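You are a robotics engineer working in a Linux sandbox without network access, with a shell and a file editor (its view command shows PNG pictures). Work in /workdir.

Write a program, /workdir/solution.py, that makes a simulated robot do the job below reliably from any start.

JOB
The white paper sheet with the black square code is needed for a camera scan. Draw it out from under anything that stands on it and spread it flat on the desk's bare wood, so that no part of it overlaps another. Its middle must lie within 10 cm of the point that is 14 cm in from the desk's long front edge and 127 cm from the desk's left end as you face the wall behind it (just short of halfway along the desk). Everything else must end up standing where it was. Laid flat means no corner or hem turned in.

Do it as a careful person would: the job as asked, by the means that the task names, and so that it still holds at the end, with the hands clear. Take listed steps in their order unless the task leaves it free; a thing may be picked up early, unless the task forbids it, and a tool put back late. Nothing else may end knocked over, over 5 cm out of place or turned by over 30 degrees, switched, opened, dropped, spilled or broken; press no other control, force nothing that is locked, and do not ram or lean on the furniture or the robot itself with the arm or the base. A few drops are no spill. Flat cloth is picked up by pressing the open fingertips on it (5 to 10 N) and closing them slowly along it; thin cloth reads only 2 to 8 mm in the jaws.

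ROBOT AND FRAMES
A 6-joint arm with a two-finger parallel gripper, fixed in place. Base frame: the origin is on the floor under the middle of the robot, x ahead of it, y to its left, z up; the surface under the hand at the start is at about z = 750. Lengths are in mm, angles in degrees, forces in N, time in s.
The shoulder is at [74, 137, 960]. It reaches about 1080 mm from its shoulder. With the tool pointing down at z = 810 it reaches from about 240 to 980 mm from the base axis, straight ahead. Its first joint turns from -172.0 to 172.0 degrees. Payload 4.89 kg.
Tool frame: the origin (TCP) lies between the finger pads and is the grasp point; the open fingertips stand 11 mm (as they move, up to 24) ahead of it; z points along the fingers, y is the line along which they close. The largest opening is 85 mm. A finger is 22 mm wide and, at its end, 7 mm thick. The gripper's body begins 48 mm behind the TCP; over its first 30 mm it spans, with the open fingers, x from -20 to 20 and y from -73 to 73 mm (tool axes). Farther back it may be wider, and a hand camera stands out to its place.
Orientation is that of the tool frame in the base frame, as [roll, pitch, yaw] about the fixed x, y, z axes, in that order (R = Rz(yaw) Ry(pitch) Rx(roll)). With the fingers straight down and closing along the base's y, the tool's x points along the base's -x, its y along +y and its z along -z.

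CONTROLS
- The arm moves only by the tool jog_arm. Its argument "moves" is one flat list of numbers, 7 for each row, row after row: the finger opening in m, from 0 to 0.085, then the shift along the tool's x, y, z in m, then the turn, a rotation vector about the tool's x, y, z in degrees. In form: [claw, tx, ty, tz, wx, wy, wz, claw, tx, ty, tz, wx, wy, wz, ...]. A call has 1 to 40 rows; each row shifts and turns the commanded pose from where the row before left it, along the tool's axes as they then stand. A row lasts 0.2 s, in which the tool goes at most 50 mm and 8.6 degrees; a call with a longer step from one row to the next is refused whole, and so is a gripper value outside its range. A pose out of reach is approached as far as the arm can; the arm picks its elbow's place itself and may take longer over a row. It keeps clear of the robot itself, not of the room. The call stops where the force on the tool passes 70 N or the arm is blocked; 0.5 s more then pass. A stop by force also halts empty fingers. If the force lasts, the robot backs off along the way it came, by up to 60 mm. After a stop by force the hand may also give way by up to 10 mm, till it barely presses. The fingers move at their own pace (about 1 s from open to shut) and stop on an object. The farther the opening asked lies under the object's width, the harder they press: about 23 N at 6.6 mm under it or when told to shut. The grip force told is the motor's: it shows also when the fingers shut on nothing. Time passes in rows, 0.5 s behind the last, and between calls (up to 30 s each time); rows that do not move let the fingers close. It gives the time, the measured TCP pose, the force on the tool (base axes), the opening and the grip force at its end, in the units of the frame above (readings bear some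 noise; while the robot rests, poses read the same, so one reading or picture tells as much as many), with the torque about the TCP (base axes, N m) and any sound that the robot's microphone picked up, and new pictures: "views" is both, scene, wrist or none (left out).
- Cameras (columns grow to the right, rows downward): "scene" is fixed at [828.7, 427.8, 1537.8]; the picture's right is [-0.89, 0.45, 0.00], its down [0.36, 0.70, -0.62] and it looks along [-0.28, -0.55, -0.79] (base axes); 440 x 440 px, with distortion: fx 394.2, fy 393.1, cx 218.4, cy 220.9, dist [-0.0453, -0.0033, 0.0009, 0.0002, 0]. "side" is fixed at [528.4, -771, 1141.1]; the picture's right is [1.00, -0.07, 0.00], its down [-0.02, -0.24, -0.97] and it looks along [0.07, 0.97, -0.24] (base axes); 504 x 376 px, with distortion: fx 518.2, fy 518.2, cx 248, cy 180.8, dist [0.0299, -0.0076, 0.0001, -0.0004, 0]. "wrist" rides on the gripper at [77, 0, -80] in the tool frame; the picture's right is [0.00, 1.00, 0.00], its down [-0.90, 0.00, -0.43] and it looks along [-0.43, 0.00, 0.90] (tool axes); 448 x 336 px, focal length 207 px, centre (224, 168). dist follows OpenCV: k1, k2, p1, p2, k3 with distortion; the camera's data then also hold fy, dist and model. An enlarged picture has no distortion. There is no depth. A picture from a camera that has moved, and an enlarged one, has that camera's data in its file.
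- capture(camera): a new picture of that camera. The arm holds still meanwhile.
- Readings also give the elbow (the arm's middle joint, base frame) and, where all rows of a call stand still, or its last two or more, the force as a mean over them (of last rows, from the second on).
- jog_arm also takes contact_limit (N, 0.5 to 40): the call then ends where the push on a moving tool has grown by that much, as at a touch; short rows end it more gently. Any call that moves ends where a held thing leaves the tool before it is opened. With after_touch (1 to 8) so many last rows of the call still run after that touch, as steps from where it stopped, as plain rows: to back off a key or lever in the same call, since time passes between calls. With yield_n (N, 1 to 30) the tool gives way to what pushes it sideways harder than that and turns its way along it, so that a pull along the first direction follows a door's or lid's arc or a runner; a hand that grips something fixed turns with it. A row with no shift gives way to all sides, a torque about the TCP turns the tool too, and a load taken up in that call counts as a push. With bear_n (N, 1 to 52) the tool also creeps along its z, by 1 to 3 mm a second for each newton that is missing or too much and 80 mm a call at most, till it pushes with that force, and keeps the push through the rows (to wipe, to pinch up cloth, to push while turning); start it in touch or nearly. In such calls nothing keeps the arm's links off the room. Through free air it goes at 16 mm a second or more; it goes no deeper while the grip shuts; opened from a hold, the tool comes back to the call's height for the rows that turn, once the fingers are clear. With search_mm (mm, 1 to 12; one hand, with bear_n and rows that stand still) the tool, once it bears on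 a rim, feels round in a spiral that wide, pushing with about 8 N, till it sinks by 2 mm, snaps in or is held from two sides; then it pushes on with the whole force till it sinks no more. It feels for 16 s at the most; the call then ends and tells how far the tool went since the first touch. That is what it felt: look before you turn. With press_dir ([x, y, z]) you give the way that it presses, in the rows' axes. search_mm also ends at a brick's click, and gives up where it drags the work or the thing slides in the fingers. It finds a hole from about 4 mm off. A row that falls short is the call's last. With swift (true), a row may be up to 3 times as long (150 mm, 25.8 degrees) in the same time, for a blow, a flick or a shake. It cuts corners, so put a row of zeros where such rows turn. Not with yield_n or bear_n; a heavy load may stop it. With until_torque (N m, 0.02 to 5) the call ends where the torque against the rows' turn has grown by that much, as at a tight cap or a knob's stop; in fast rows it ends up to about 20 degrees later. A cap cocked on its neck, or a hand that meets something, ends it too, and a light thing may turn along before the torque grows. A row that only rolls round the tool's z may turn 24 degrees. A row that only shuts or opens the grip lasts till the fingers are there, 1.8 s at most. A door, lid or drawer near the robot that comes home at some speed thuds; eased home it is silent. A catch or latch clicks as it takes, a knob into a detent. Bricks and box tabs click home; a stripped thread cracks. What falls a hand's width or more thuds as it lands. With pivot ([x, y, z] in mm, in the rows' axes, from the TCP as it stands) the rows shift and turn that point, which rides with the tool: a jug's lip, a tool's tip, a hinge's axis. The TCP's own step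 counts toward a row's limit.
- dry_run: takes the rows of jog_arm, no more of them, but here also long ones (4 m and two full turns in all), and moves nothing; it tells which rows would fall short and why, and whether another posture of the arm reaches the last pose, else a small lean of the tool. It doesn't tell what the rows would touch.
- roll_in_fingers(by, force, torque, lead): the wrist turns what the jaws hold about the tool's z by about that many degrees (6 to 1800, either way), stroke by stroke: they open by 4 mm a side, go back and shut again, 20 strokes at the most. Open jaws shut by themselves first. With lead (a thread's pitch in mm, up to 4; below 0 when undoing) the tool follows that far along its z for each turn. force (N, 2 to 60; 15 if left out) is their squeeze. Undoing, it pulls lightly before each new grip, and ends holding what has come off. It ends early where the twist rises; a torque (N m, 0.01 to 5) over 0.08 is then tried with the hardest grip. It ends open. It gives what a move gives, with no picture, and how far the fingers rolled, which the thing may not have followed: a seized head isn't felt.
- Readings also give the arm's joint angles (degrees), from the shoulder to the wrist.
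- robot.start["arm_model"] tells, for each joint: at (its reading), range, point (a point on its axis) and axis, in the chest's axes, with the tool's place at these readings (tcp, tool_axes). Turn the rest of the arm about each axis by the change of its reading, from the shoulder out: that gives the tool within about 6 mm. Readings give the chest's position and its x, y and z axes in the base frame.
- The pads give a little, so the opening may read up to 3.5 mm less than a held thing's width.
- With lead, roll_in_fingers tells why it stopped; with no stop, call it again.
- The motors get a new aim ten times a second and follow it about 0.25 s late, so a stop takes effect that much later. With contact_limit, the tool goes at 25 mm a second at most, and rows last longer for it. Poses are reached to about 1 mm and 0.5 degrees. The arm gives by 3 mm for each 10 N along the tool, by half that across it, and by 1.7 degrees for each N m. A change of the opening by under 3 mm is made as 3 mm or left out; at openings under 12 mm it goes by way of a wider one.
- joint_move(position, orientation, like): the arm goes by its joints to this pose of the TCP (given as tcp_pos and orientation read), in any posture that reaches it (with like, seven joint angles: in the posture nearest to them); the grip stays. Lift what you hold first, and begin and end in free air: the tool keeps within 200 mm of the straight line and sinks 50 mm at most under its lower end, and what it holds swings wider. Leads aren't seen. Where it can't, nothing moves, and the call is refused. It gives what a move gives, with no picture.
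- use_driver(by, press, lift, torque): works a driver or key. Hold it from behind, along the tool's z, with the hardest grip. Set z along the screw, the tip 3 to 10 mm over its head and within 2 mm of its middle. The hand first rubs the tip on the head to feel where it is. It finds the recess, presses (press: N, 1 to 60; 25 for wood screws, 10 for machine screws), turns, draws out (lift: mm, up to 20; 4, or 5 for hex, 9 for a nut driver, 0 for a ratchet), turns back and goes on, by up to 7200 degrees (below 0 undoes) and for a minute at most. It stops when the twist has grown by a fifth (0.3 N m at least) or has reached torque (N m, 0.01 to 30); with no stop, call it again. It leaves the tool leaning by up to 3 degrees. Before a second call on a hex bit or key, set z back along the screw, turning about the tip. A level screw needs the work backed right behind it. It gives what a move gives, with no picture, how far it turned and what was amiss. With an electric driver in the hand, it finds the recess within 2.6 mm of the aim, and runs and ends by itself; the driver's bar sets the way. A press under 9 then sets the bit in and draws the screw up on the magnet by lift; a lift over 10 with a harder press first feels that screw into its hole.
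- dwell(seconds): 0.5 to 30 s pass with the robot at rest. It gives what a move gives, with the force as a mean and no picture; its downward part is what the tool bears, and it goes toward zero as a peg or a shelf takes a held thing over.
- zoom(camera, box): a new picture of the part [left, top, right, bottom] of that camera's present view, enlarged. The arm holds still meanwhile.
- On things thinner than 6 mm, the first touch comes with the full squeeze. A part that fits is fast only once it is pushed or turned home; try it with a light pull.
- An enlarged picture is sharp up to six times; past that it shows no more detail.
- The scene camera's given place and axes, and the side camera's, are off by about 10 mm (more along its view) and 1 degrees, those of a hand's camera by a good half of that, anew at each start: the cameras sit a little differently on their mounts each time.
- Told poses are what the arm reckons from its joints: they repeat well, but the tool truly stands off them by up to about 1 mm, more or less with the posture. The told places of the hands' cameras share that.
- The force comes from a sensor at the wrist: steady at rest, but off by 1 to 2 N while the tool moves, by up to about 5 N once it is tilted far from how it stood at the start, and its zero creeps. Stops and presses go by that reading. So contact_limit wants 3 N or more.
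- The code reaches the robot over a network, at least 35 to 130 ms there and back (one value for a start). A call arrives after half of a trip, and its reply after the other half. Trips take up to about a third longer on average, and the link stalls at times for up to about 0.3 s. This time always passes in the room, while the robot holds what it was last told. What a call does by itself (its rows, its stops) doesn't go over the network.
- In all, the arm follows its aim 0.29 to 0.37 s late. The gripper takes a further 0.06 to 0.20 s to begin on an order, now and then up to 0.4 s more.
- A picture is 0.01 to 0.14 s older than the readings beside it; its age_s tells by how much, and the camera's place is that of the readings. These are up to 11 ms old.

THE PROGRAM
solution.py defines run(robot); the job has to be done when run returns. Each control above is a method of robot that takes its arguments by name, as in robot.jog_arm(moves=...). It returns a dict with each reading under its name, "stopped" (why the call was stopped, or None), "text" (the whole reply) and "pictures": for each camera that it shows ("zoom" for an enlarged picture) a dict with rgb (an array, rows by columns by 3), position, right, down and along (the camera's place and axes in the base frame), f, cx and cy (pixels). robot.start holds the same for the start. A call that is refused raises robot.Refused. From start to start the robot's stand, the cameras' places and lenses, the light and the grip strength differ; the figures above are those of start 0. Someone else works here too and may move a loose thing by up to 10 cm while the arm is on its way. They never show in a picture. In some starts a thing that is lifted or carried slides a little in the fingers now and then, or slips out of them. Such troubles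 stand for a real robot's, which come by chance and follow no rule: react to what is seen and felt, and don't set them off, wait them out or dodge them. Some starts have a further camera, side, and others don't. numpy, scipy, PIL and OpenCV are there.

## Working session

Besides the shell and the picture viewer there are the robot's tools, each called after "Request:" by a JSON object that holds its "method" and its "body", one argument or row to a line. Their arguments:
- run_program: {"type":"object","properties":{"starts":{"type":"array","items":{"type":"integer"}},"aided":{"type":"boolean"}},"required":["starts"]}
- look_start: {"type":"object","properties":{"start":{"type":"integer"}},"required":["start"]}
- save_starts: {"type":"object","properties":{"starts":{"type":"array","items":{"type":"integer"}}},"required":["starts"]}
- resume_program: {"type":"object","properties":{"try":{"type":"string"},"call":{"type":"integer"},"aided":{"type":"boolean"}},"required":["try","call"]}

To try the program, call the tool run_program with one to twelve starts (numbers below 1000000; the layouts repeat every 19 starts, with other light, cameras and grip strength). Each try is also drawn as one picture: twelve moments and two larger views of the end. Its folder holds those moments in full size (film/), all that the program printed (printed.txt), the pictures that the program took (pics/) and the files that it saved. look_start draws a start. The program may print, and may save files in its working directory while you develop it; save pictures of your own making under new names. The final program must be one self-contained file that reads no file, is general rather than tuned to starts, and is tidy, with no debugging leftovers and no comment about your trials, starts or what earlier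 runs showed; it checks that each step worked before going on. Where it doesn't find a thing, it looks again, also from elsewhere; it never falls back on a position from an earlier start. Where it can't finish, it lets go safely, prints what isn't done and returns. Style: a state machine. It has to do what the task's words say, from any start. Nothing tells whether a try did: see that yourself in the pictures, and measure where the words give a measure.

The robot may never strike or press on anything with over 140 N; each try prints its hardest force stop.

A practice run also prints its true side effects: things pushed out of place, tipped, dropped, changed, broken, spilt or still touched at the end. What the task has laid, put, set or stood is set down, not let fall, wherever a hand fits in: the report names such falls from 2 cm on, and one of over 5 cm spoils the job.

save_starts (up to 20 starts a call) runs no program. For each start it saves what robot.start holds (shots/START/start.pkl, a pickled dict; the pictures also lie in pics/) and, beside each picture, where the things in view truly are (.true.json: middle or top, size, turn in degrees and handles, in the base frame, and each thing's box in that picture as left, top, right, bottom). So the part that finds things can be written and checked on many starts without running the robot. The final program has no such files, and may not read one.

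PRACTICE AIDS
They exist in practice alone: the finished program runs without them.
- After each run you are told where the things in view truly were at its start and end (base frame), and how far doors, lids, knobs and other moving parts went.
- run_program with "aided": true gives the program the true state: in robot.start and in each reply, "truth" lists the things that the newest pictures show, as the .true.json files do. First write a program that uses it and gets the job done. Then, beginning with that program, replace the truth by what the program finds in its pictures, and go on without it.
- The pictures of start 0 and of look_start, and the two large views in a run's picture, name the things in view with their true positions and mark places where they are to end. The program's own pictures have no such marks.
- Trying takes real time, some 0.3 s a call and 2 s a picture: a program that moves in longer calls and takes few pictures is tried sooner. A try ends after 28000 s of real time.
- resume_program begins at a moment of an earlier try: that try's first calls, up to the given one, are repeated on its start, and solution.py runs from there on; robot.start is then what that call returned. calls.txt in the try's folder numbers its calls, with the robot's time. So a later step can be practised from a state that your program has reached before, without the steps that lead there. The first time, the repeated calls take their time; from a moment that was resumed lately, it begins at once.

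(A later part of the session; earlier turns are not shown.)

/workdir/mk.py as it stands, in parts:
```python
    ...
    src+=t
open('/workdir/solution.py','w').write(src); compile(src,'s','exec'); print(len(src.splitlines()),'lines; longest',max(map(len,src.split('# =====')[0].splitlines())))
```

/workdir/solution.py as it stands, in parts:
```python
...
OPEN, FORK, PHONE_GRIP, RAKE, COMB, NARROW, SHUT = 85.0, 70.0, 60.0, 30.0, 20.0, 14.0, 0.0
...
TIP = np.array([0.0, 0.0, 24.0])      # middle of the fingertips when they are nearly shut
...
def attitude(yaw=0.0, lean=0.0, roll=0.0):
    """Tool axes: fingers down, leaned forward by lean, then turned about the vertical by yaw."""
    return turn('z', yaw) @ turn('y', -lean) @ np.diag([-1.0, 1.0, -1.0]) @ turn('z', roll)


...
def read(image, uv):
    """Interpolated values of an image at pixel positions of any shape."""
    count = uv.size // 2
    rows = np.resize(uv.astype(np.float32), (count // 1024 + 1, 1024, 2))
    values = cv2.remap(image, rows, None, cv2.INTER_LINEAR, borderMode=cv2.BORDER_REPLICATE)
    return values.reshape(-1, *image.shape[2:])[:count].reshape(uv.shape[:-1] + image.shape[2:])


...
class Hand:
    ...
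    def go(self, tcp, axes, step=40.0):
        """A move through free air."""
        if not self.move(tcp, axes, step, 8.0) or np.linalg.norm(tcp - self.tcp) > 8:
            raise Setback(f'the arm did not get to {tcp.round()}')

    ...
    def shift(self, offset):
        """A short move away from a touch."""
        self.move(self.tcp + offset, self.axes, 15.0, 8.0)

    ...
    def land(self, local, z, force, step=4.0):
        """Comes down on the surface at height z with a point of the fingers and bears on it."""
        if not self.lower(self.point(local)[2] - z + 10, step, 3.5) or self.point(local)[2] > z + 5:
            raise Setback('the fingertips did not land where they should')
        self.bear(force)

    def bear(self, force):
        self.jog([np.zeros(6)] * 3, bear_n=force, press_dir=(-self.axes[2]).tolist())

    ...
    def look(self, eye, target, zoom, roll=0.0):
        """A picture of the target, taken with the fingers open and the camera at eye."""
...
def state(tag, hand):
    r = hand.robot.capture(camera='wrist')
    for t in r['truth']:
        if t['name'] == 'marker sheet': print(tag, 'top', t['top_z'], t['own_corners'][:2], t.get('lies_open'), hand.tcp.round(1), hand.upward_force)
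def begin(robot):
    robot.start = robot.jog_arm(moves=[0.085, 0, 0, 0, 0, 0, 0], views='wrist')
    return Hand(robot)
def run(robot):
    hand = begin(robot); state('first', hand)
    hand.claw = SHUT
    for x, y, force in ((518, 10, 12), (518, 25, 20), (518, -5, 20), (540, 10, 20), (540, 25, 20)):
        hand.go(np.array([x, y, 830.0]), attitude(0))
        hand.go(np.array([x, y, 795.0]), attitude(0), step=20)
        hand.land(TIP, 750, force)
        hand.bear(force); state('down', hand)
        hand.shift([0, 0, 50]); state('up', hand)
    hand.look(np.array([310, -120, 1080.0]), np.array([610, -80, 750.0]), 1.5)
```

View /workdir/runs/088_start10496/film.png

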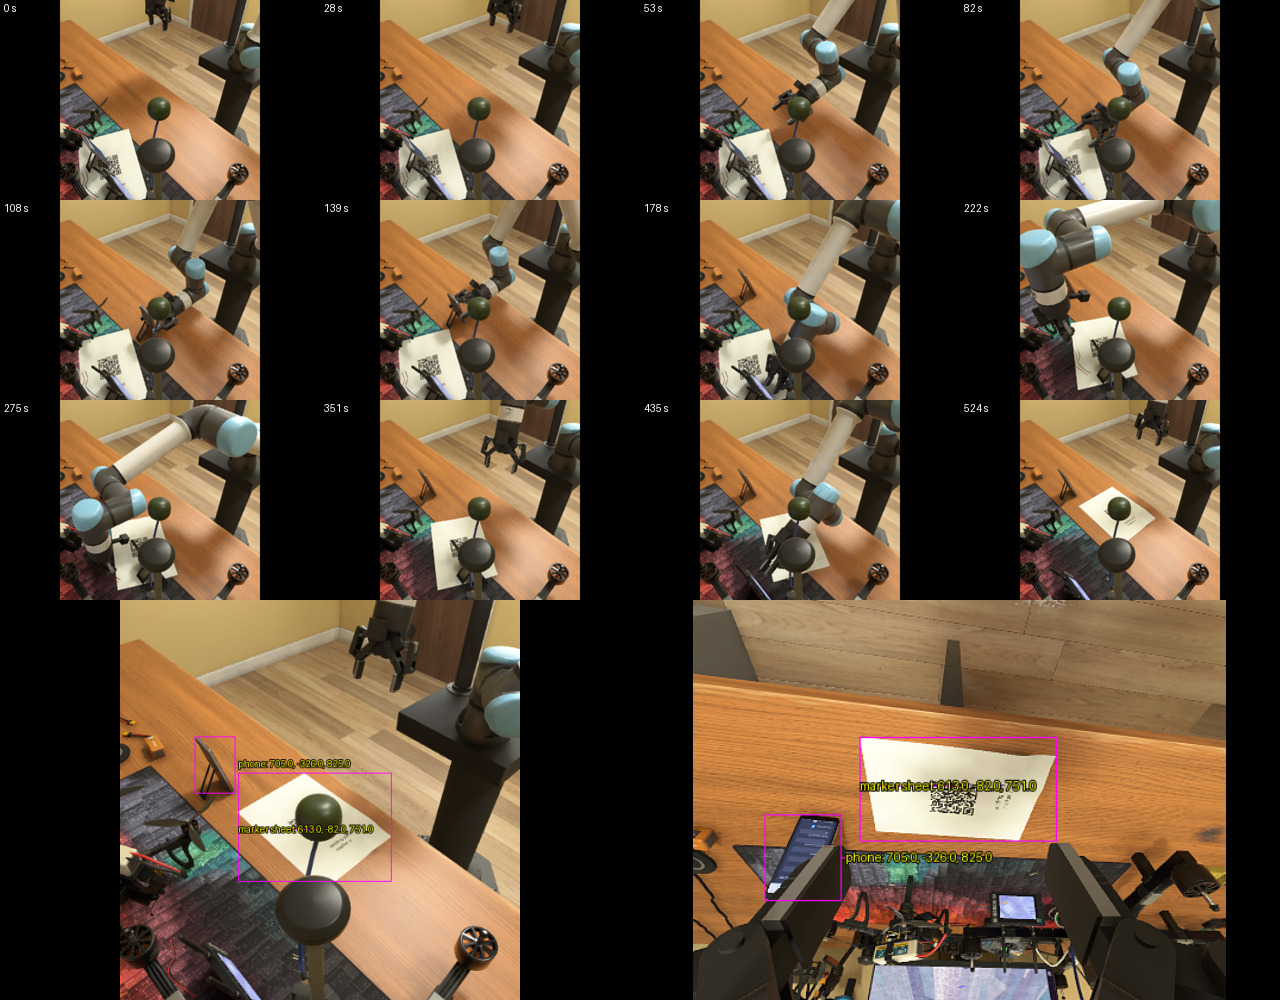

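```bash
cd /workdir; python -c "
from PIL import Image
a=Image.open('runs/088_start10496/pics/318_zoom.png'); b=Image.open('runs/088_start10496/pics/364_zoom.png')
print(a.size,b.size)
w=Image.new('RGB',(a.width+b.width,max(a.height,b.height))); w.paste(a,(0,0)); w.paste(b,(a.width,0)); w=w.resize((w.width*3//2,w.height*3//2),Image.LANCZOS); w.save('pics/w.png')"; cat tk.py; sed -n 60,135p runs/087_start10496/calls.txt | cut -c1-200
```

```text
(448, 336) (448, 336)
import sys,re
for run in sys.argv[1:]:
    on=False; out=[]
    for l in open(f'/workdir/runs/{run}/log.txt'):
        if l.startswith('==='):
            if out: break
            on='DRAW_SHEET' in l
        m=re.match(r'\s*(\d+) \S+ jog \[(.*?)\] \[(.*?)\] F \[(.*?)\] op (\S+) (\S+)',l)
        if on and m and 'bear_n' in l:
            s=re.search(r'sheet\(\S+ top(\d+)',l); o=m[3].split(', '); f=m[4].split(', ')
            out.append('%s/%.0f l%.0f ^%s'%(m[5],float(f[2]),float(o[1]),s and int(s[1])-754))
    print(run[1:].replace('_start',':').ljust(9),*out[:4],sep='  ')
60 93.1 s jog_arm
61 93.2 s capture
62 94.9 s jog_arm
63 95.0 s capture
64 99.0 s jog_arm
65 99.1 s capture
66 103.0 s jog_arm
67 103.1 s capture
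68 107.0 s jog_arm
69 107.2 s capture
70 108.4 s jog_arm
71 110.2 s jog_arm
72 110.3 s capture
73 111.8 s jog_arm
74 113.8 s jog_arm
75 115.5 s jog_arm
76 116.5 s jog_arm
77 116.6 s zoom
78 118.9 s jog_arm
79 119.0 s zoom
80 121.7 s jog_arm
81 121.8 s zoom
82 128.4 s jog_arm
83 129.7 s jog_arm
84 129.9 s capture
85 131.3 s jog_arm
86 131.5 s capture
87 132.8 s jog_arm
88 132.9 s capture
89 134.2 s jog_arm
90 134.3 s capture
91 138.6 s jog_arm
92 138.7 s capture
93 143.0 s jog_arm
94 143.1 s capture
95 147.2 s jog_arm
96 147.3 s capture
97 151.6 s jog_arm
98 151.8 s capture
99 152.8 s jog_arm
100 154.7 s jog_arm
101 154.8 s capture
102 156.2 s jog_arm
103 158.2 s jog_arm
104 160.2 s jog_arm
105 161.1 s jog_arm
106 161.2 s zoom
107 164.4 s jog_arm
108 168.1 s joint_move
109 170.3 s jog_arm
110 170.4 s zoom
111 172.1 s jog_arm
112 174.0 s jog_arm
113 175.8 s jog_arm
114 177.8 s jog_arm
115 179.1 s jog_arm
116 180.5 s jog_arm
117 183.0 s jog_arm
118 186.0 s jog_arm
119 187.9 s jog_arm
120 190.5 s jog_arm
121 193.4 s jog_arm
122 194.8 s jog_arm
123 196.5 s jog_arm
124 198.3 s jog_arm
125 198.4 s zoom
126 200.3 s jog_arm
127 202.4 s jog_arm
128 204.5 s jog_arm
129 205.8 s jog_arm
130 208.0 s jog_arm
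131 209.3 s jog_arm
132 211.2 s jog_arm
133 212.7 s jog_arm
134 212.8 s zoom
135 215.3 s jog_arm
```

View /workdir/pics/w.png

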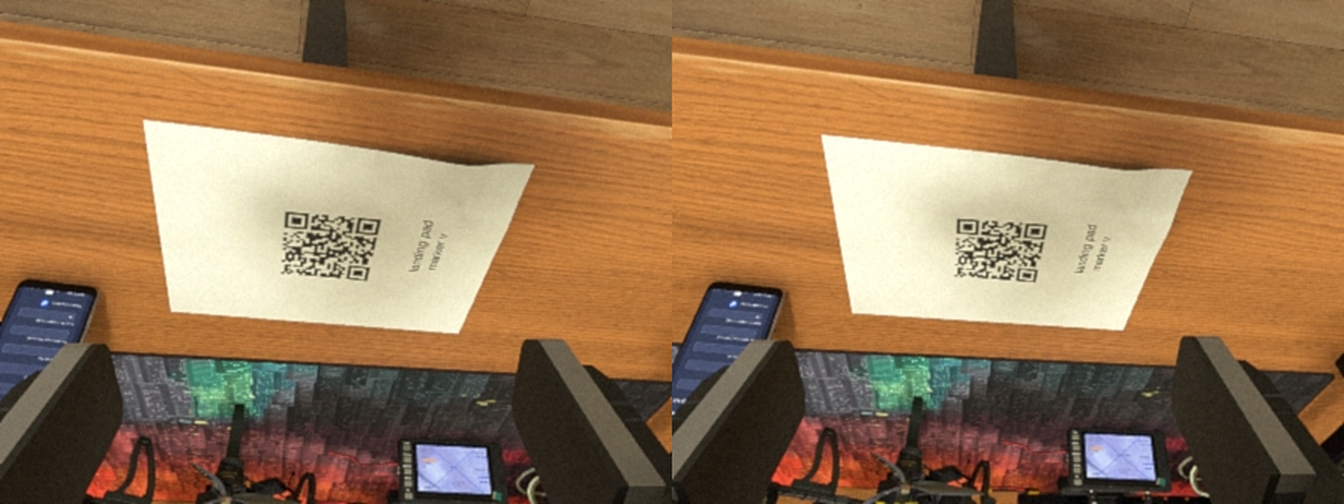

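```bash
cd /workdir; cp solution.py e5.py; python - <<'E'
s=open('solution.py').read()
i=s.index('def run(robot):\n    hand = begin')
s=s[:i]+'''def run(robot):
    hand = begin(robot); state('first', hand)
    hand.claw = SHUT
    for x, y, force in ((540, 38, 20), (540, 25, 20), (555, 40, 20), (555, 25, 20), (530, 38, 20), (555, 53, 20), (570, 53, 20), (540, 30, 35), (525, 25, 35)):
        hand.go(np.array([x, y, 820.0]), attitude(0))
        hand.go(np.array([x, y, 795.0]), attitude(0), step=20)
        hand.land(TIP, 750, force)
        hand.bear(force); state('down', hand)
        hand.shift([0, 0, 50]); state('up', hand)
    hand.look(np.array([310, -120, 1080.0]), np.array([610, -80, 750.0]), 1.5)
'''
open('solution.py','w').write(s)
E
```

```text
(no output)
```

Request:
{"method": "resume_program", "body": {
  "try": "087_start10496",
  "call": 276,
  "aided": true
}}

```text
start 10496: the program ran to its end; ended at 559 s after 76 calls; force stops 0; side effects: phone was pushed out of place; picture: runs/089_start10496/film.png
truly, at the start (base frame, mm): marker sheet middle [917.0, 13.0, 753.0], its own corners [[877.0, 190.0, 753.0], [763.0, -84.0, 753.0], [957.0, -165.0, 753.0], [1071.0, 110.0, 754.0]], 100% lying open; desk front strip top [600.0, -370.0, 750.0], turned -90.0 degrees
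truly, at the end (base frame, mm): marker sheet middle [616.0, -81.0, 751.0], its own corners [[508.0, 64.0, 750.0], [514.0, -232.0, 750.0], [724.0, -227.0, 750.0], [717.0, 70.0, 750.0]], 100% lying open; desk front strip top [600.0, -370.0, 750.0], turned -90.0 degrees; phone middle [705.0, -326.0, 825.0], turned -93.0 degrees; phone power button middle [709.0, -363.0, 849.0], slid to -0.0 (shut 0.0, open 1.0)
truly, parts that move: phone power button slides from 0 (shut) to 1 (open) mm: -0 at the start, -0 to -0 on the way, -0 at the end; aisle side heavy motor turns from 0 (shut) to 360 (open) degrees: -0 at the start, -0 to -0 on the way, -0 at the end; aisle side small motor turns from 0 (shut) to 360 (open) degrees: -0 at the start, -0 to -0 on the way, -0 at the end; phone stand turns from 0 (shut) to 44 (open) degrees: 44 at the start, 44 to 44 on the way, 44 at the end; inner whip aerial turns from 0 (shut) to 75 (open) degrees: -0.3 at the start, -0.3 to -0.3 on the way, -0.3 at the end; outer whip aerial turns from 0 (shut) to 75 (open) degrees: -0.3 at the start, -0.3 to -0.3 on the way, -0.3 at the end; receiver stand turns from 0 (shut) to 58 (open) degrees: 58 at the start, 58 to 58 on the way, 58 at the end
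first top 761.0 [[504.0, 66.0, 751.0], [506.0, -230.0, 750.0]] 1.0 [ 405.  -107.9 1029.9] 1.3
down top 757.0 [[505.0, 66.0, 750.0], [509.0, -230.0, 750.0]] 1.0 [540.7  37.7 774.6] 13.7
up top 761.0 [[504.0, 66.0, 751.0], [509.0, -230.0, 750.0]] 1.0 [539.4  37.6 816.9] 0.0
down top 756.0 [[506.0, 66.0, 755.0], [510.0, -231.0, 750.0]] 1.0 [540.8  25.1 774.8] 27.7
up top 759.0 [[505.0, 65.0, 750.0], [510.0, -230.0, 750.0]] 1.0 [539.5  25.7 816.7] 0.5
down top 761.0 [[505.0, 65.0, 753.0], [510.0, -231.0, 750.0]] 1.0 [555.6  39.8 774.7] 20.5
up top 759.0 [[505.0, 65.0, 750.0], [510.0, -231.0, 750.0]] 1.0 [555.   39.9 817.4] 0.3
down top 756.0 [[506.0, 66.0, 753.0], [511.0, -231.0, 750.0]] 1.0 [555.5  25.1 774.6] 18.9
up top 758.0 [[505.0, 65.0, 750.0], [511.0, -231.0, 750.0]] 1.0 [554.8  25.2 816.8] 0.1
down top 757.0 [[506.0, 65.0, 750.0], [511.0, -231.0, 750.0]] 1.0 [531.1  37.3 774.5] 39.0
up top 758.0 [[506.0, 65.0, 750.0], [511.0, -231.0, 750.0]] 1.0 [529.9  37.8 817.1] -0.1
down top 761.0 [[507.0, 65.0, 753.0], [512.0, -231.0, 750.0]] 1.0 [555.5  53.1 774.8] 7.0
up top 758.0 [[507.0, 65.0, 750.0], [512.0, -231.0, 750.0]] 1.0 [555.4  53.2 817.6] 0.1
down top 762.0 [[507.0, 65.0, 754.0], [512.0, -231.0, 750.0]] 1.0 [570.7  53.5 774.8] 19.2
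up top 758.0 [[507.0, 65.0, 750.0], [512.0, -231.0, 750.0]] 1.0 [570.4  53.3 817.6] 0.7
down top 756.0 [[509.0, 65.0, 751.0], [513.0, -231.0, 750.0]] 1.0 [541.4  29.3 774.7] 23.1
up top 757.0 [[507.0, 65.0, 750.0], [513.0, -231.0, 750.0]] 1.0 [540.6  29.8 811.3] -0.3
down top 756.0 [[509.0, 65.0, 755.0], [515.0, -232.0, 750.0]] 1.0 [526.4  24.  774.6] 52.1
up top 757.0 [[508.0, 64.0, 750.0], [514.0, -232.0, 750.0]] 1.0 [524.8  24.3 812.5] 0.7
```

```bash
cd /workdir; cat mk.py; cat dev.py | head -120; ls runs/087_start10496; cat runs/087_start10496/printed.txt
```

```text
"""mk.py final | dev [stop=STATE] [trace] [resume=RUN:CALL]"""
import re,sys,glob,pickle,base64
src=''.join(open(f).read() for f in sorted(glob.glob('/workdir/src/*.py')))
if sys.argv[1]=='dev':
    t=open('/workdir/tail.py').read()
    for a in sys.argv[2:]:
        if a.startswith('stop='): t=t.replace('_STOP = None','_STOP = %r'%a[5:])
        if a=='trace': t=t.replace('_TRACE = False','_TRACE = True')
        if a.startswith('resume='):
            items=[]
            for one in a[7:].split(','):
                r,n=one.split(':'); d=pickle.load(open('/workdir/runs/%s/j%03d.pkl'%(r,int(n)),'rb'))
                lines=[l for l in open('/workdir/runs/%s/log.txt'%r) if re.match(r'\s*\d+ \S+ (jog|joi)',l) and int(l.split()[0])<=int(n)]
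                items.append((int(n),d,eval(re.search(r'\[.*?\]',lines[-1]).group(0))))
            t=t.replace('_RESUME = None','_RESUME = %r'%base64.b64encode(pickle.dumps(items)).decode())
    src+=t
open('/workdir/solution.py','w').write(src); compile(src,'s','exec'); print(len(src.splitlines()),'lines; longest',max(map(len,src.split('# =====')[0].splitlines())))
import glob,pickle,time,sys
DEBUG=False
exec(''.join(open(f).read() for f in sorted(glob.glob('/workdir/src/*.py'))))
def P(run,n): return pickle.load(open(f'/workdir/runs/{run}/{n}.pkl','rb'))
def T(p,name):
    for t in p['truth']:
        if t['name']==name: return t
def sheet_truth(p):
    c=np.array(T(p,'marker sheet')['own_corners'])[:,:2]; d=c[3]-c[0]+c[2]-c[1]; e=c[0]-c[1]+c[3]-c[2]
    return np.r_[c.mean(0), np.degrees(np.arctan2(e[1],e[0]))-90]
S19=[0,1,2,3,4,6,9,11,12,13,15,18]
np.set_printoptions(precision=1,suppress=True,linewidth=200)
calls.txt
film
film.png
pics
printed.txt
solution.py
The phone has slipped; taking a new hold.
The phone has slipped; taking a new hold.
Setback in laying the sheet flat in its place: the sheet does not lie open on bare wood.
Setback in laying the sheet flat in its place: the sheet does not lie open on bare wood.
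Setback in laying the sheet flat in its place: the sheet does not lie open on bare wood.
Setback in laying the sheet flat in its place: the sheet does not lie open on bare wood.
Setback in laying the sheet flat in its place: the sheet does not lie open on bare wood.
Setback in laying the sheet flat in its place: the sheet does not lie open on bare wood.
The phone has slipped; taking a new hold.
Not done: laying the sheet flat in its place (the sheet does not lie open on bare wood).
```

```bash
cd /workdir; for r in runs/085* runs/086*; do b=$(basename $r); python tk.py $b; grep -o 'sheet([^)]*)' $r/log.txt | tail -1; done; grep -n -A22 '=== .*DRAW_SHEET' runs/086_start18386/log.txt | head -40 | cut -c1-330
```

```text
85:18386   30.0/7 l39 ^0  33.6/12 l39 ^0  37.2/22 l40 ^7  37.2/20 l38 ^4
sheet(784,-32,-25.3 top755 c0=755)
85:241     30.0/8 l38 ^0  34.4/12 l39 ^0  37.7/21 l40 ^6  38.1/22 l38 ^1
sheet(784,-30,-24.7 top754 c0=754)
85:30      30.3/7 l38 ^0  33.7/12 l38 ^0  34.0/23 l40 ^4  34.0/21 l37 ^10
sheet(785,18,-24.1 top754 c0=752)
85:35      30.8/8 l38 ^0  34.4/13 l38 ^0  36.7/22 l40 ^4  36.7/22 l38 ^14
sheet(783,18,-25.3 top754 c0=752)
85:42      29.4/6 l38 ^0  33.9/12 l39 ^-1  37.8/20 l40 ^5  38.1/22 l38 ^3
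sheet(784,-31,-25.4 top754 c0=753)
85:43      30.0/7 l38 ^0  34.3/13 l39 ^2  37.7/22 l40 ^6  37.9/22 l37 ^2
sheet(783,20,-25.3 top754 c0=753)
86:18386   30.0/7 l38 ^0  34.4/12 l39 ^5  34.4/22 l40 ^5  34.4/20 l38 ^14
sheet(784,-33,-25.0 top754 c0=752)
86:241     30.0/8 l38 ^0  34.4/12 l38 ^0  37.4/22 l40 ^7  37.4/21 l38 ^7
sheet(780,-29,-25.7 top761 c0=754)
86:32      30.8/7 l38 ^3  34.0/12 l38 ^0  37.5/21 l40 ^7  38.0/21 l38 ^3
sheet(781,-30,-26.4 top754 c0=750)
86:44      30.5/7 l38 ^0  34.4/12 l38 ^0  37.5/22 l40 ^5  38.1/22 l37 ^2
sheet(785,70,-25.0 top754 c0=751)
86:45      29.9/8 l38 ^0  32.0/14 l38 ^1  37.5/22 l40 ^4  38.0/22 l38 ^15
sheet(784,-34,-26.1 top754 c0=753)
86:46      30.0/9 l38 ^0  34.0/12 l38 ^0  37.2/23 l40 ^5  37.2/21 l37 ^1
sheet(784,20,-25.3 top754 c0=753)
122:=== call 87 DRAW_SHEET
123- 88 136.8 jog [618.6, -184.7, 1001.6] [179.5, -59.8, 0.6] F [-2.6, 2.8, -1.1] op 85.1 0.1    
124- 89 140.5 joi [479.5, -185.4, 1052.1] [179.7, 0.0, 179.9] F [-0.5, 0.1, -0.8] op 85.1 0.0    
125- 90 142.6 jog [712.3, -65.7, 1028.4] [-179.6, 16.7, -171.9] F [-1.1, 0.0, -1.0] op 85.1 0.1    
126- 91 zoom sheet(917,-37,-22.6 top754 c0=753) small(857,-206) video(941,71,793 y6 t73) big(1035,-36)
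127- 92 144.3 jog [682.3, -21.8, 904.2] [180.0, 38.2, -179.2] F [-1.1, 1.2, -1.3] op 30.0 0.1    
128- 93 146.2 jog [800.3, 74.7, 812.6] [-180.0, 38.0, -179.2] F [-2.0, 1.0, -0.9] op 30.0 0.1    
129- 94 147.9 jog [891.2, 80.5, 795.4] [180.0, 37.9, -179.7] F [-2.3, 1.7, -0.5] op 30.0 0.1    
130- 95 149.9 jog [891.0, 80.4, 779.1] [179.9, 38.1, -179.7] F [-1.5, 1.3, 1.3] op 30.0 0.0 {'contact_limit': 3.5} stopped in row 7: the force on the tool changed by as much as was aske  sheet(917,-37,-22.6 top754 c0=753) video(941,71,793 y6 t73) usb s(844,195,758 y86 t90) black(1006,-23,754 a-6 top754) red j(1017,-26,754 a-5 to
131- 96 151.2 jog [891.0, 80.4, 778.9] [179.9, 38.3, -179.7] F [-2.7, 1.5, 6.9] op 30.0 0.2 {'bear_n': 7.0}   sheet(917,-37,-22.6 top754 c0=753) video(941,71,793 y6 t73) usb s(844,195,758 y86 t90) black(1006,-23,754 a-6 top754) red j(1017,-26,754 a-5 top754) big(1035,-36)
132- 97 153.4 jog [891.3, 81.1, 777.6] [179.5, 38.8, -179.8] F [-4.3, 2.2, 12.1] op 34.4 0.6 {'bear_n': 13.0}   sheet(917,-37,-22.6 top759 c0=755) video(941,70,793 y6 t73) usb s(844,195,758 y86 t90) black(1006,-23,754 a-6 top754) red j(1017,-26,754 a-4 top754) big(1035,-36)
133- 98 155.8 jog [875.4, 81.3, 777.4] [-179.3, 39.7, -178.8] F [17.8, 2.3, 21.7] op 34.4 0.0 {'bear_n': 22.0}   sheet(905,-38,-21.9 top759 c0=756) video(927,70,793 y7 t73) usb s(844,195,758 y86 t90) black(995,-23,754 a-5 top755) red j(1006,-25,755 a-4 top756) big(1035,-36)
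134- 99 158.9 jog [840.6, 85.3, 777.6] [-179.2, 37.7, -178.7] F [12.7, -0.6, 20.2] op 34.4 0.5 {'bear_n': 22.0}   sheet(869,-36,-22.2 top768 c0=756) video(892,72,793 y7 t73) usb s(843,195,758 y86 t90) black(959,-22,754 a-6 top756) red j(970,-24,754 a-4 top756) big(1035,-36)
135-100 160.9 jog [826.1, 86.4, 777.6] [-179.9, 38.4, -171.7] F [14.0, -1.3, 22.3] op 34.8 1.6 {'bear_n': 22.0}   sheet(868,-31,-15.4 top758 c0=758) video(878,79,793 y13 t73) usb s(843,195,758 y86 t90) black(957,-6,754 a2 top754) red j(968,-7,754 a3 top754) big(1034,-36)
136-101 163.6 jog [798.3, 87.8, 777.9] [179.5, 37.8, -171.5] F [14.6, 1.1, 20.8] op 34.4 0.3 {'bear_n': 22.0}   sheet(841,-28,-15.0 top756 c0=756) video(851,81,793 y14 t73) usb s(843,195,758 y86 t90) black(930,-3,754 a2 top754) red j(942,-4,754 a3 top754) big(1034,-36)
137-102 165.9 jog [776.6, 85.9, 778.2] [179.6, 37.9, -172.5] F [13.1, 2.7, 22.1] op 34.4 0.3 {'bear_n': 22.0}   sheet(817,-30,-16.1 top761 c0=753) video(829,79,793 y13 t73) usb s(843,194,758 y86 t90) black(907,-7,754 a1 top754) red j(918,-8,754 a2 top755) big(1034,-36)
138-103 168.0 jog [771.0, 85.8, 795.4] [178.6, 35.9, -173.8] F [-1.7, 1.7, -1.2] op 36.9 0.1    
139-104 169.7 jog [682.7, -15.1, 902.8] [-179.8, 38.1, -179.1] F [-2.6, 1.6, -1.6] op 36.9 0.2    
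140-    -> DRAW_SHEET {'sheet': [801.0, -31.1, -22.3], 'phone': [702.6, -372.4, -2.1], 'receiver': [937.0, 71.1, 1.2]}
141:=== call 104 DRAW_SHEET
142-105 171.2 jog [597.6, -59.3, 1028.9] [-179.9, 17.0, -171.7] F [-0.6, 0.6, -1.4] op 85.1 0.1    
143-106 zoom sheet(811,-32,-16.5 top753 c0=753) small(856,-206) video(824,78,793 y12 t73) phone(707,-372,825 y-2 t77)
144-107 173.1 jog [700.9, -2.7, 912.5] [-179.9, 0.0, -175.5] F [-0.3, 0.0, -1.1] op 0.0 32.7    
145-108 175.2 jog [730.6, 8.2, 792.8] [-179.9, 0.1, -175.5] F [-0.2, -0.1, -0.7] op 0.0 32.4    
146-109 177.3 jog [731.0, 8.0, 774.8] [-179.9, 0.1, -175.5] F [-0.6, -0.2, 0.8] op 0.0 33.1 {'contact_limit': 3.5} stopped in row 7: the force on the tool changed by as much as was aske  sheet(811,-32,-16.5 top754 c0=753) video(824,78,793 y12 t73) black(902,-8,754 a0 top754) red j(913,-9,754 a1 top754) usb s(843,194,758 y86 t90)
147-110 178.6 jog [731.2, 7.9, 774.6] [-179.9, 0.2, -175.5] F [-4.1, 0.5, 13.2] op 0.0 32.5 {'bear_n': 12.0}   sheet(811,-32,-16.4 top755 c0=753) video(824,78,793 y12 t73) black(902,-8,754 a0 top754) red j(913,-9,754 a1 top754) usb s(843,194,758 y86 t90) small(856,-206)
148-111 180.7 jog [709.0, 17.9, 774.5] [-179.9, 0.3, 176.6] F [4.3, -1.4, 11.6] op 0.0 31.9 {'bear_n': 12.0}   sheet(783,-33,-24.9 top754 c0=753) video(811,74,793 y4 t73) black(876,-23,754 a-8 top754) red j(887,-26,754 a-7 top754) usb s(843,194,758 y86 t90) small(856,-206)
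149-112 182.1 jog [706.7, 18.8, 798.9] [179.7, -0.1, 176.5] F [0.3, 0.0, -0.7] op 0.0 32.2    
150-113 183.8 jog [687.0, 9.0, 972.1] [179.7, -0.1, 176.5] F [-0.4, 0.0, -0.9] op 0.0 32.5    
151-    -> DRAW_SHEET {'sheet': [777.7, -30.2, -24.3], 'phone': [702.6, -372.4, -2.1], 'receiver': [818.4, 79.0, 7.0]}
152:=== call 113 DRAW_SHEET
153-114 185.3 jog [575.3, -59.0, 1028.8] [-179.8, 17.0, -171.9] F [-0.6, 1.1, -0.6] op 85.1 0.1    
154-115 zoom sheet(783,-33,-25.0 top754 c0=752) video(811,74,793 y4 t73) small(856,-206) phone(707,-372,825 y-2 t77)
155-    -> FIND_WIRES {'sheet': [779.9, -32.4, -24.9], 'phone': [702.6, -372.4, -2.1], 'receiver': [806.5, 74.9, -1.4]}
156-=== call 115 FIND_WIRES
157-116 187.8 jog [850.2, -20.2, 977.9] [179.9, -12.9, -162.2] F [0.7, 0.3, -0.9] op 85.1 0.1    
158-117 zoom sheet(783,-33,-25.0 top754 c0=752) video(811,74,793 y4 t73) big(1034,-36) small(856,-206) black(876,-23,754 a-8 top754)
159-118 189.1 jog [836.6, -30.2, 954.0] [-180.0, -6.6, -154.5] F [-0.2, 0.1, -1.0] op 85.1 0.1    
160-119 zoom sheet(783,-33,-25.0 top754 c0=752) video(811,74,793 y4 t73) small(856,-206) black(876,-23,754 a-8 top754) red j(887,-26,754 a-7 top754)
161-    -> RETURN_WIRES {'sheet': [779.9, -32.4, -24.9], 'phone': [702.6, -372.4, -2.1], 'receiver': [806.5, 74.9, -1.4], 'dark wire': [885.1, -16.8, 0.0], 'red wire': [896.2, -16.7, 0.0]}
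```

```bash
cd /workdir; python - <<'E'
s=open('solution.py').read()
i=s.index('def run(robot):\n    hand = begin')
s=s[:i]+'''def run(robot):
    hand = begin(robot); state('first', hand)
    hand.claw = SHUT
    for x, y, force in ((547, 19, 20), (547, 19, 30), (537, 15, 20), (557, 23, 20), (560, 10, 20), (547, 8, 20), (572, 25, 20), (572, 38, 20), (560, 33, 20), (547, 27, 20)):
        hand.go(np.array([x, y, 795.0]), attitude(0))
        hand.land(TIP, 750, force); f = hand.upward_force
        hand.shift([0, 0, 25]); state('up %.0f' % f, hand)
    hand.look(np.array([310, -120, 1080.0]), np.array([610, -80, 750.0]), 1.5)
'''
s=s.replace("    hand.claw = SHUT\n    for x, y, force in ((547","    hand.claw = SHUT\n    hand.go(np.array([547, 19, 830.0]), attitude(0))\n    for x, y, force in ((547")
open('solution.py','w').write(s)
E
```

```text
(no output)
```

Request:
{"method": "resume_program", "body": {
  "try": "087_start10496",
  "call": 276,
  "aided": true
}}

```text
start 10496: the program ran to its end; ended at 538 s after 55 calls; force stops 0; side effects: phone was pushed out of place; picture: runs/090_start10496/film.png
truly, at the start (base frame, mm): marker sheet middle [917.0, 13.0, 753.0], its own corners [[877.0, 190.0, 753.0], [763.0, -84.0, 753.0], [957.0, -165.0, 753.0], [1071.0, 110.0, 754.0]], 100% lying open; desk front strip top [600.0, -370.0, 750.0], turned -90.0 degrees
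truly, at the end (base frame, mm): marker sheet middle [613.0, -81.0, 751.0], its own corners [[506.0, 65.0, 750.0], [510.0, -231.0, 750.0], [720.0, -228.0, 750.0], [716.0, 69.0, 750.0]], 100% lying open; desk front strip top [600.0, -370.0, 750.0], turned -90.0 degrees; phone middle [705.0, -326.0, 825.0], turned -93.0 degrees; phone power button middle [709.0, -363.0, 849.0], slid to -0.0 (shut 0.0, open 1.0)
truly, parts that move: phone power button slides from 0 (shut) to 1 (open) mm: -0 at the start, -0 to -0 on the way, -0 at the end; aisle side heavy motor turns from 0 (shut) to 360 (open) degrees: -0 at the start, -0 to -0 on the way, -0 at the end; aisle side small motor turns from 0 (shut) to 360 (open) degrees: -0 at the start, -0 to -0 on the way, -0 at the end; phone stand turns from 0 (shut) to 44 (open) degrees: 44 at the start, 44 to 44 on the way, 44 at the end; inner whip aerial turns from 0 (shut) to 75 (open) degrees: -0.3 at the start, -0.3 to -0.3 on the way, -0.3 at the end; outer whip aerial turns from 0 (shut) to 75 (open) degrees: -0.3 at the start, -0.3 to -0.3 on the way, -0.3 at the end; receiver stand turns from 0 (shut) to 58 (open) degrees: 58 at the start, 58 to 58 on the way, 58 at the end
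first top 761.0 [[504.0, 66.0, 751.0], [506.0, -230.0, 750.0]] 1.0 [ 405.  -107.9 1029.9] 1.2
up 20 top 758.0 [[504.0, 66.0, 750.0], [506.0, -230.0, 750.0]] 1.0 [547.   19.4 792.4] 0.2
up 18 top 758.0 [[504.0, 66.0, 750.0], [506.0, -230.0, 750.0]] 1.0 [547.2  18.4 789.3] 1.0
up 32 top 758.0 [[505.0, 66.0, 750.0], [508.0, -230.0, 750.0]] 1.0 [537.2  14.8 791.9] 0.1
up 19 top 757.0 [[505.0, 66.0, 750.0], [508.0, -230.0, 750.0]] 1.0 [556.8  23.5 792.5] 0.1
up 20 top 757.0 [[505.0, 66.0, 750.0], [508.0, -230.0, 750.0]] 1.0 [560.3   9.7 792.6] 0.0
up 10 top 757.0 [[505.0, 66.0, 750.0], [508.0, -231.0, 750.0]] 1.0 [546.6   8.2 792.6] 0.7
up 15 top 758.0 [[505.0, 65.0, 750.0], [509.0, -231.0, 750.0]] 1.0 [572.   25.2 792. ] 0.3
up 18 top 758.0 [[505.0, 65.0, 750.0], [509.0, -231.0, 750.0]] 1.0 [572.1  38.1 792.2] 0.2
up 21 top 758.0 [[506.0, 65.0, 750.0], [509.0, -231.0, 750.0]] 1.0 [560.5  32.8 791.5] 1.2
up 15 top 758.0 [[506.0, 65.0, 750.0], [510.0, -231.0, 750.0]] 1.0 [546.4  27.1 792. ] 0.2
```

```bash
cd /workdir; ls runs | tail -5; diff -r src old/src_087 && echo same; cat src/20_view.py | sed -n 1,124p; cat src/25_desk.py; cat tail.py
```

```text
087_start8388
087_start9443
088_start10496
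089_start10496
090_start10496
same
# ------------------------------------------------------------------ pictures

class View:
    """A picture of the hand camera; mount is the shift and turn from its told to its true pose."""

    def __init__(self, picture, mount):
        self.rgb = picture['rgb'].astype(np.float32)
        self.told_eye = np.array(picture['position'], float)
        self.told_axes = np.c_[picture['right'], picture['down'], picture['along']]
        self.focal = np.array([picture['f'], picture.get('fy', picture['f'])])
        self.centre = np.array([picture['cx'], picture['cy']]) - 0.5
        self.remount(mount)

    def remount(self, mount):
        self.eye = self.told_eye + self.told_axes @ mount[:3]
        self.axes = self.told_axes @ Rotation.from_rotvec(mount[3:6], degrees=True).as_matrix()

    def pixels(self, points):
        local = (np.asarray(points, float) - self.eye) @ self.axes
        return self.centre + self.focal * local[..., :2] / np.maximum(local[..., 2:], 1.0)

    def on_plane(self, pixels, z):
        rays = at_height((pixels - self.centre) / self.focal, 1.0) @ self.axes.T
        return (self.eye + rays * (z - self.eye[2]) / rays[..., 2:])[..., :2]

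    def shows(self, points):
        uv = self.pixels(points)
        return ((uv > 1) & (uv < np.array(self.rgb.shape[1::-1]) - 2)).all(-1)

    def sample(self, points, image=None):
        """The picture (or an image made from it) at these points in space."""
        return read(self.rgb if image is None else image, self.pixels(points))


def read(image, uv):
    """Interpolated values of an image at pixel positions of any shape."""
    count = uv.size // 2
    rows = np.resize(uv.astype(np.float32), (count // 1024 + 1, 1024, 2))
    values = cv2.remap(image, rows, None, cv2.INTER_LINEAR, borderMode=cv2.BORDER_REPLICATE)
    return values.reshape(-1, *image.shape[2:])[:count].reshape(uv.shape[:-1] + image.shape[2:])


def grid(middle, half_x, half_y, step):
    """Flat points around middle; x grows down the rows and y along the columns."""
    xs = np.arange(-half_x, half_x + step / 2, step) + middle[0]
    ys = np.arange(-half_y, half_y + step / 2, step) + middle[1]
    return np.stack(np.meshgrid(xs, ys, indexing='ij'), -1)


def blur(image, sigma):
    return cv2.GaussianBlur(image, (0, 0), sigma)


def redness(rgb):
    return np.log((rgb[..., 0] + 5) / (rgb[..., 1] + 5))


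def whiteness(rgb):
    return np.log(rgb.min(-1) + 20)


def peak(profiles):
    """Sub-sample place and height of the highest value along the last axis."""
    index = profiles[..., 1:-1].argmax(-1)[..., None] + 1
    left, top, right = (np.take_along_axis(profiles, index + k, -1)[..., 0] for k in (-1, 0, 1))
    nudge = 0.5 * (right - left) / np.maximum(2 * top - left - right, 1e-9)
    return index[..., 0] + np.clip(nudge, -1, 1), top


# ------------------------------------------------------------------ camera calibration

def match_ground(views, middle, z, reach):
    """Pixel pairs that show the same spot of the mat or the sheet in two of the views."""
    half = 10
    spots = at_height(grid(middle, 150, 220, 1.0), z)
    tops, usable = [], []
    for view in views:
        rgb = view.sample(spots)
        wood = (redness(blur(rgb, 2)) > 0.25) & (rgb[..., 1] > 1.2 * rgb[..., 2])
        tops.append(blur(np.log(rgb.mean(-1) + 30), 1.0))
        usable.append(cv2.erode((view.shows(spots) & ~wood).astype(np.uint8), np.ones((2 * half + 1,) * 2)))
    matches = []
    for a, b in zip(*np.triu_indices(len(views), 1)):
        mask = usable[a] & usable[b]
        edge = half + reach
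        mask[:edge], mask[-edge:], mask[:, :edge], mask[:, -edge:] = 0, 0, 0, 0
        corners = cv2.goodFeaturesToTrack(tops[a], 250, 0.003, 9, mask=mask, blockSize=7)
        here, there = [], []
        for c, r in [] if corners is None else corners[:, 0].astype(int):
            scores = cv2.matchTemplate(tops[b][r - edge:r + edge + 1, c - edge:c + edge + 1],
                                       tops[a][r - half:r + half + 1, c - half:c + half + 1],
                                       cv2.TM_CCOEFF_NORMED)
            row, column = np.unravel_index(scores.argmax(), scores.shape)
            if scores[row, column] > 0.85 and 0 < min(row, column) and max(row, column) < 2 * reach:
                here.append(spots[r, c])
                there.append(spots[r, c] + [peak(scores[:, column])[0] - reach, peak(scores[row])[0] - reach, 0])
        if here:
            matches.append((views[a], views[a].pixels(here), views[b], views[b].pixels(there)))
    return matches


def find_mount(views, middle, z):
    """The camera's mounting error and the mat's height that make the views agree, or None."""
    def misfit(values):
        for view in views:
            view.remount(values)
        return np.concatenate([a.on_plane(here, values[6]) - b.on_plane(there, values[6])
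                               for a, here, b, there in matches])

    values = np.r_[np.zeros(6), z]
    for view in views:
        view.remount(values)
    for reach, scale in ((24, 4.0), (8, 1.0), (4, 0.5)):
        matches = match_ground(views, middle, values[6], reach)
        if len(matches) < len(views):
            return None
        values = least_squares(lambda v: np.r_[misfit(v).ravel(), v[:3] / 10, v[3:6]],
                               values, loss='cauchy', f_scale=scale).x
        errors = np.linalg.norm(misfit(values), axis=1)
    if (errors < 1.5).sum() < 80 or np.median(errors) > 1.5:
        return None
    return values[:6], values[6]


# ------------------------------------------------------------------ the desk

def tint(rgb):
    return np.log((rgb[..., :2] + 5) / (rgb[..., 1:] + 5))


def is_wood(view, points, wood):
    """Which of these points in space the view shows in the tint of the desk's wood."""
    rgb = view.sample(points, blur(view.rgb, 1.0))
    return view.shows(points) & (rgb[..., 0] > 45) & (abs(tint(rgb) - wood) < [0.13, 0.22]).all(-1)


def find_wood_end(view, wood, start, length, half_width, z):
    """Pose of the straight border at which the wood ends when going ahead from the pose start, or None."""
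    step = 3.0
    local = grid((length / 2, 0), length / 2, half_width, step)[:, ::3]
    points = at_height(place(start, local), z)
    mask = is_wood(view, points, wood).astype(np.uint8)
    for operation in (cv2.MORPH_CLOSE, cv2.MORPH_OPEN):
        mask = cv2.morphologyEx(mask, operation, np.ones((7, 1)))
    last = len(mask) - 1 - mask[::-1].argmax(0)
    strips = np.flatnonzero(mask.any(0) & (last < len(mask) - 6))
    strips = strips[view.shows(points[last[strips] + 6, strips])]
    if len(strips) < 0.4 * mask.shape[1]:
        return None
    slope, offset, support = fit_line(local[0, strips, 1], (last[strips] + 0.5) * step, 1.5 * step)
    if support < 0.35 * mask.shape[1]:
        return None
    return np.r_[place(start, (offset, 0)), start[2] - np.degrees(np.arctan(slope))]




# ======================= development wrapper (not part of the final program)
import pickle as _pk, base64 as _b64, traceback as _tb, time as _time
_RESUME = None
_STOP = None
_NAMES = ('marker sheet', 'video receiver', 'phone', 'black jumper wire', 'red jumper wire', 'usb stick', 'inner heavy motor', 'aisle side small motor')
def _log(*a):
    with open('log.txt', 'a') as f: print(*a, file=f)
def _tr(r):
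    out = []
    for t in r.get('truth', []) or []:
        if t['name'] == 'marker sheet':
            c = np.array(t['own_corners'])[:, :2]; e = c[0] - c[1] + c[3] - c[2]
            out.append('sheet(%.0f,%.0f,%.1f top%.0f c0=%.0f%s)' % (*c.mean(0), np.degrees(np.arctan2(e[1], e[0])) - 90, t['top_z'], t['own_corners'][0][2], '' if t.get('lies_open') == 1 else ' open%s' % t.get('lies_open')))
        elif 'motor' in t['name'] and t['name'] in _NAMES:
            out.append('%s(%.0f,%.0f)' % ('big' if 'heavy' in t['name'] else 'small', *t['centre'][:2]))
        elif 'wire' in t['name'] and t['name'] in _NAMES:
            c = np.array(t['corners']); e = c[0] - c[2]
            out.append('%s(%.0f,%.0f,%.0f a%.0f top%.0f)' % (t['name'][:5], *t['centre'], wrap(np.degrees(np.arctan2(e[1], e[0])) - 90, 180), t['top_z']))
        elif t['name'] in _NAMES:
            out.append('%s(%.0f,%.0f,%.0f%s)' % (t['name'][:5], *t['centre'], '' if t.get('yaw') is None else ' y%.0f t%s' % (t['yaw'] + 90, t.get('tilt'))))
    return ' '.join(out)
class _Proxy:
    def __init__(s, robot, n=0):
        s._r = robot; s.start = robot.start; s.Refused = robot.Refused; s.n = n; s.aided = bool(robot.start.get('truth'))
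    def __getattr__(s, name):
        def call(**k):
            if name == 'jog_arm' and s.aided and _TRACE and ('bear_n' in k or 'contact_limit' in k): k['views'] = 'wrist'
            r = getattr(s._r, name)(**k); s.n += 1
            if name in ('zoom', 'capture'):
                pic = dict(next(iter(r['pictures'].values()))); pic['truth'] = r.get('truth', [])
                _pk.dump(pic, open('v%03d.pkl' % s.n, 'wb')); _log('%3d %s' % (s.n, name), _tr(r))
            else:
                _log('%3d %.1f %s' % (s.n, r['time'], name[:3]), r['tcp_pos'], r['orientation'], 'F', r['contact_force'], 'op', r['opening'], r['finger_force'],
                     {a: b for a, b in k.items() if a in ('bear_n', 'contact_limit')} or '', (r['stopped'] or '')[:70], r.get('sound') or '', _tr(r) if 'views' in k else '')
            return r
        return call
_TRACE = False
_KEYS = 'z wood_z yaw wood mat_edge goal park tilt tows bumps check_again'.split()
_watch = Hold.watch
def _watched(self):
    ok = _watch(self); _log('    held', ok, self.stance(), 'seat', self.seat, round(float(self.slant), 1)); return ok
Hold.watch = _watched
_search = Panel.search
def _searched(self, *a):
    s = _search(self, *a)
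    if self is RECEIVER: _log('    stance', s)
    return s
Panel.search = _searched
_wfind = Wire.find
def _wfound(self, view, near, reach, z):
    p = _wfind(self, view, near, reach, z); _log('    wire', self.name[0], reach == 25, near, p); return p
Wire.find = _wfound
def _dump(job):
    key = lambda t: t.name
    return dict({k: getattr(job, k) for k in _KEYS}, state=job.state.name, mount=job.hand.mount, flipped=job.hand.flipped, claw=job.hand.claw,
                visits={k.name: v for k, v in job.visits.items()}, wires=[(w.course, w.red) for w in job.wires],
                home={key(t): p for t, p in job.home.items()}, seen={key(t): p for t, p in job.seen.items()})
def run(robot):
    np.set_printoptions(precision=1, suppress=True, linewidth=200)
    if _RESUME:
        n, d, _ = min(_pk.loads(_b64.b64decode(_RESUME)), key=lambda i: np.linalg.norm(np.array(i[2]) - robot.start['tcp_pos']) if 'tcp_pos' in robot.start else 0)
        proxy = _Proxy(robot, n); proxy.start = robot.jog_arm(moves=[d['claw'] / 1000, 0, 0, 0, 0, 0, 0], views='wrist'); proxy.n += 1
        proxy.aided = bool(proxy.start.get('truth'))
        job = Job(proxy)
        for k in _KEYS: setattr(job, k, d.get(k, 0))
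        job.state = State[d['state']]; job.hand.mount = d['mount']; job.hand.flipped = d['flipped']; job.hand.claw = d['claw']
        job.visits = Counter({State[k]: v for k, v in d['visits'].items()}); job.wires = [Wire(*w) for w in d['wires']]
        things = {t.name: t for t in [SHEET, PHONE, RECEIVER] + job.wires}
        job.home = {things[k]: v for k, v in d['home'].items()}; job.seen = {things[k]: v for k, v in d['seen'].items()}
    else:
        proxy = _Proxy(robot); job = Job(proxy)
    step = job.step
    def logged():
        before = job.state
        _pk.dump(_dump(job), open('j%03d.pkl' % proxy.n, 'wb'))
        _log('=== call', proxy.n, before.name)
        if _STOP == before.name: job.state = State.END; return
        step()
        _log('    ->', job.state.name, {t.name: p.round(1).tolist() for t, p in job.seen.items()})
        if before is State.NOTE_PLACES: _log('    mount', job.hand.mount, 'z', job.z, 'yaw', job.yaw, 'mat', job.mat_edge, 'goal', job.goal, 'park', job.park)
    job.step = logged
    job.run()
```

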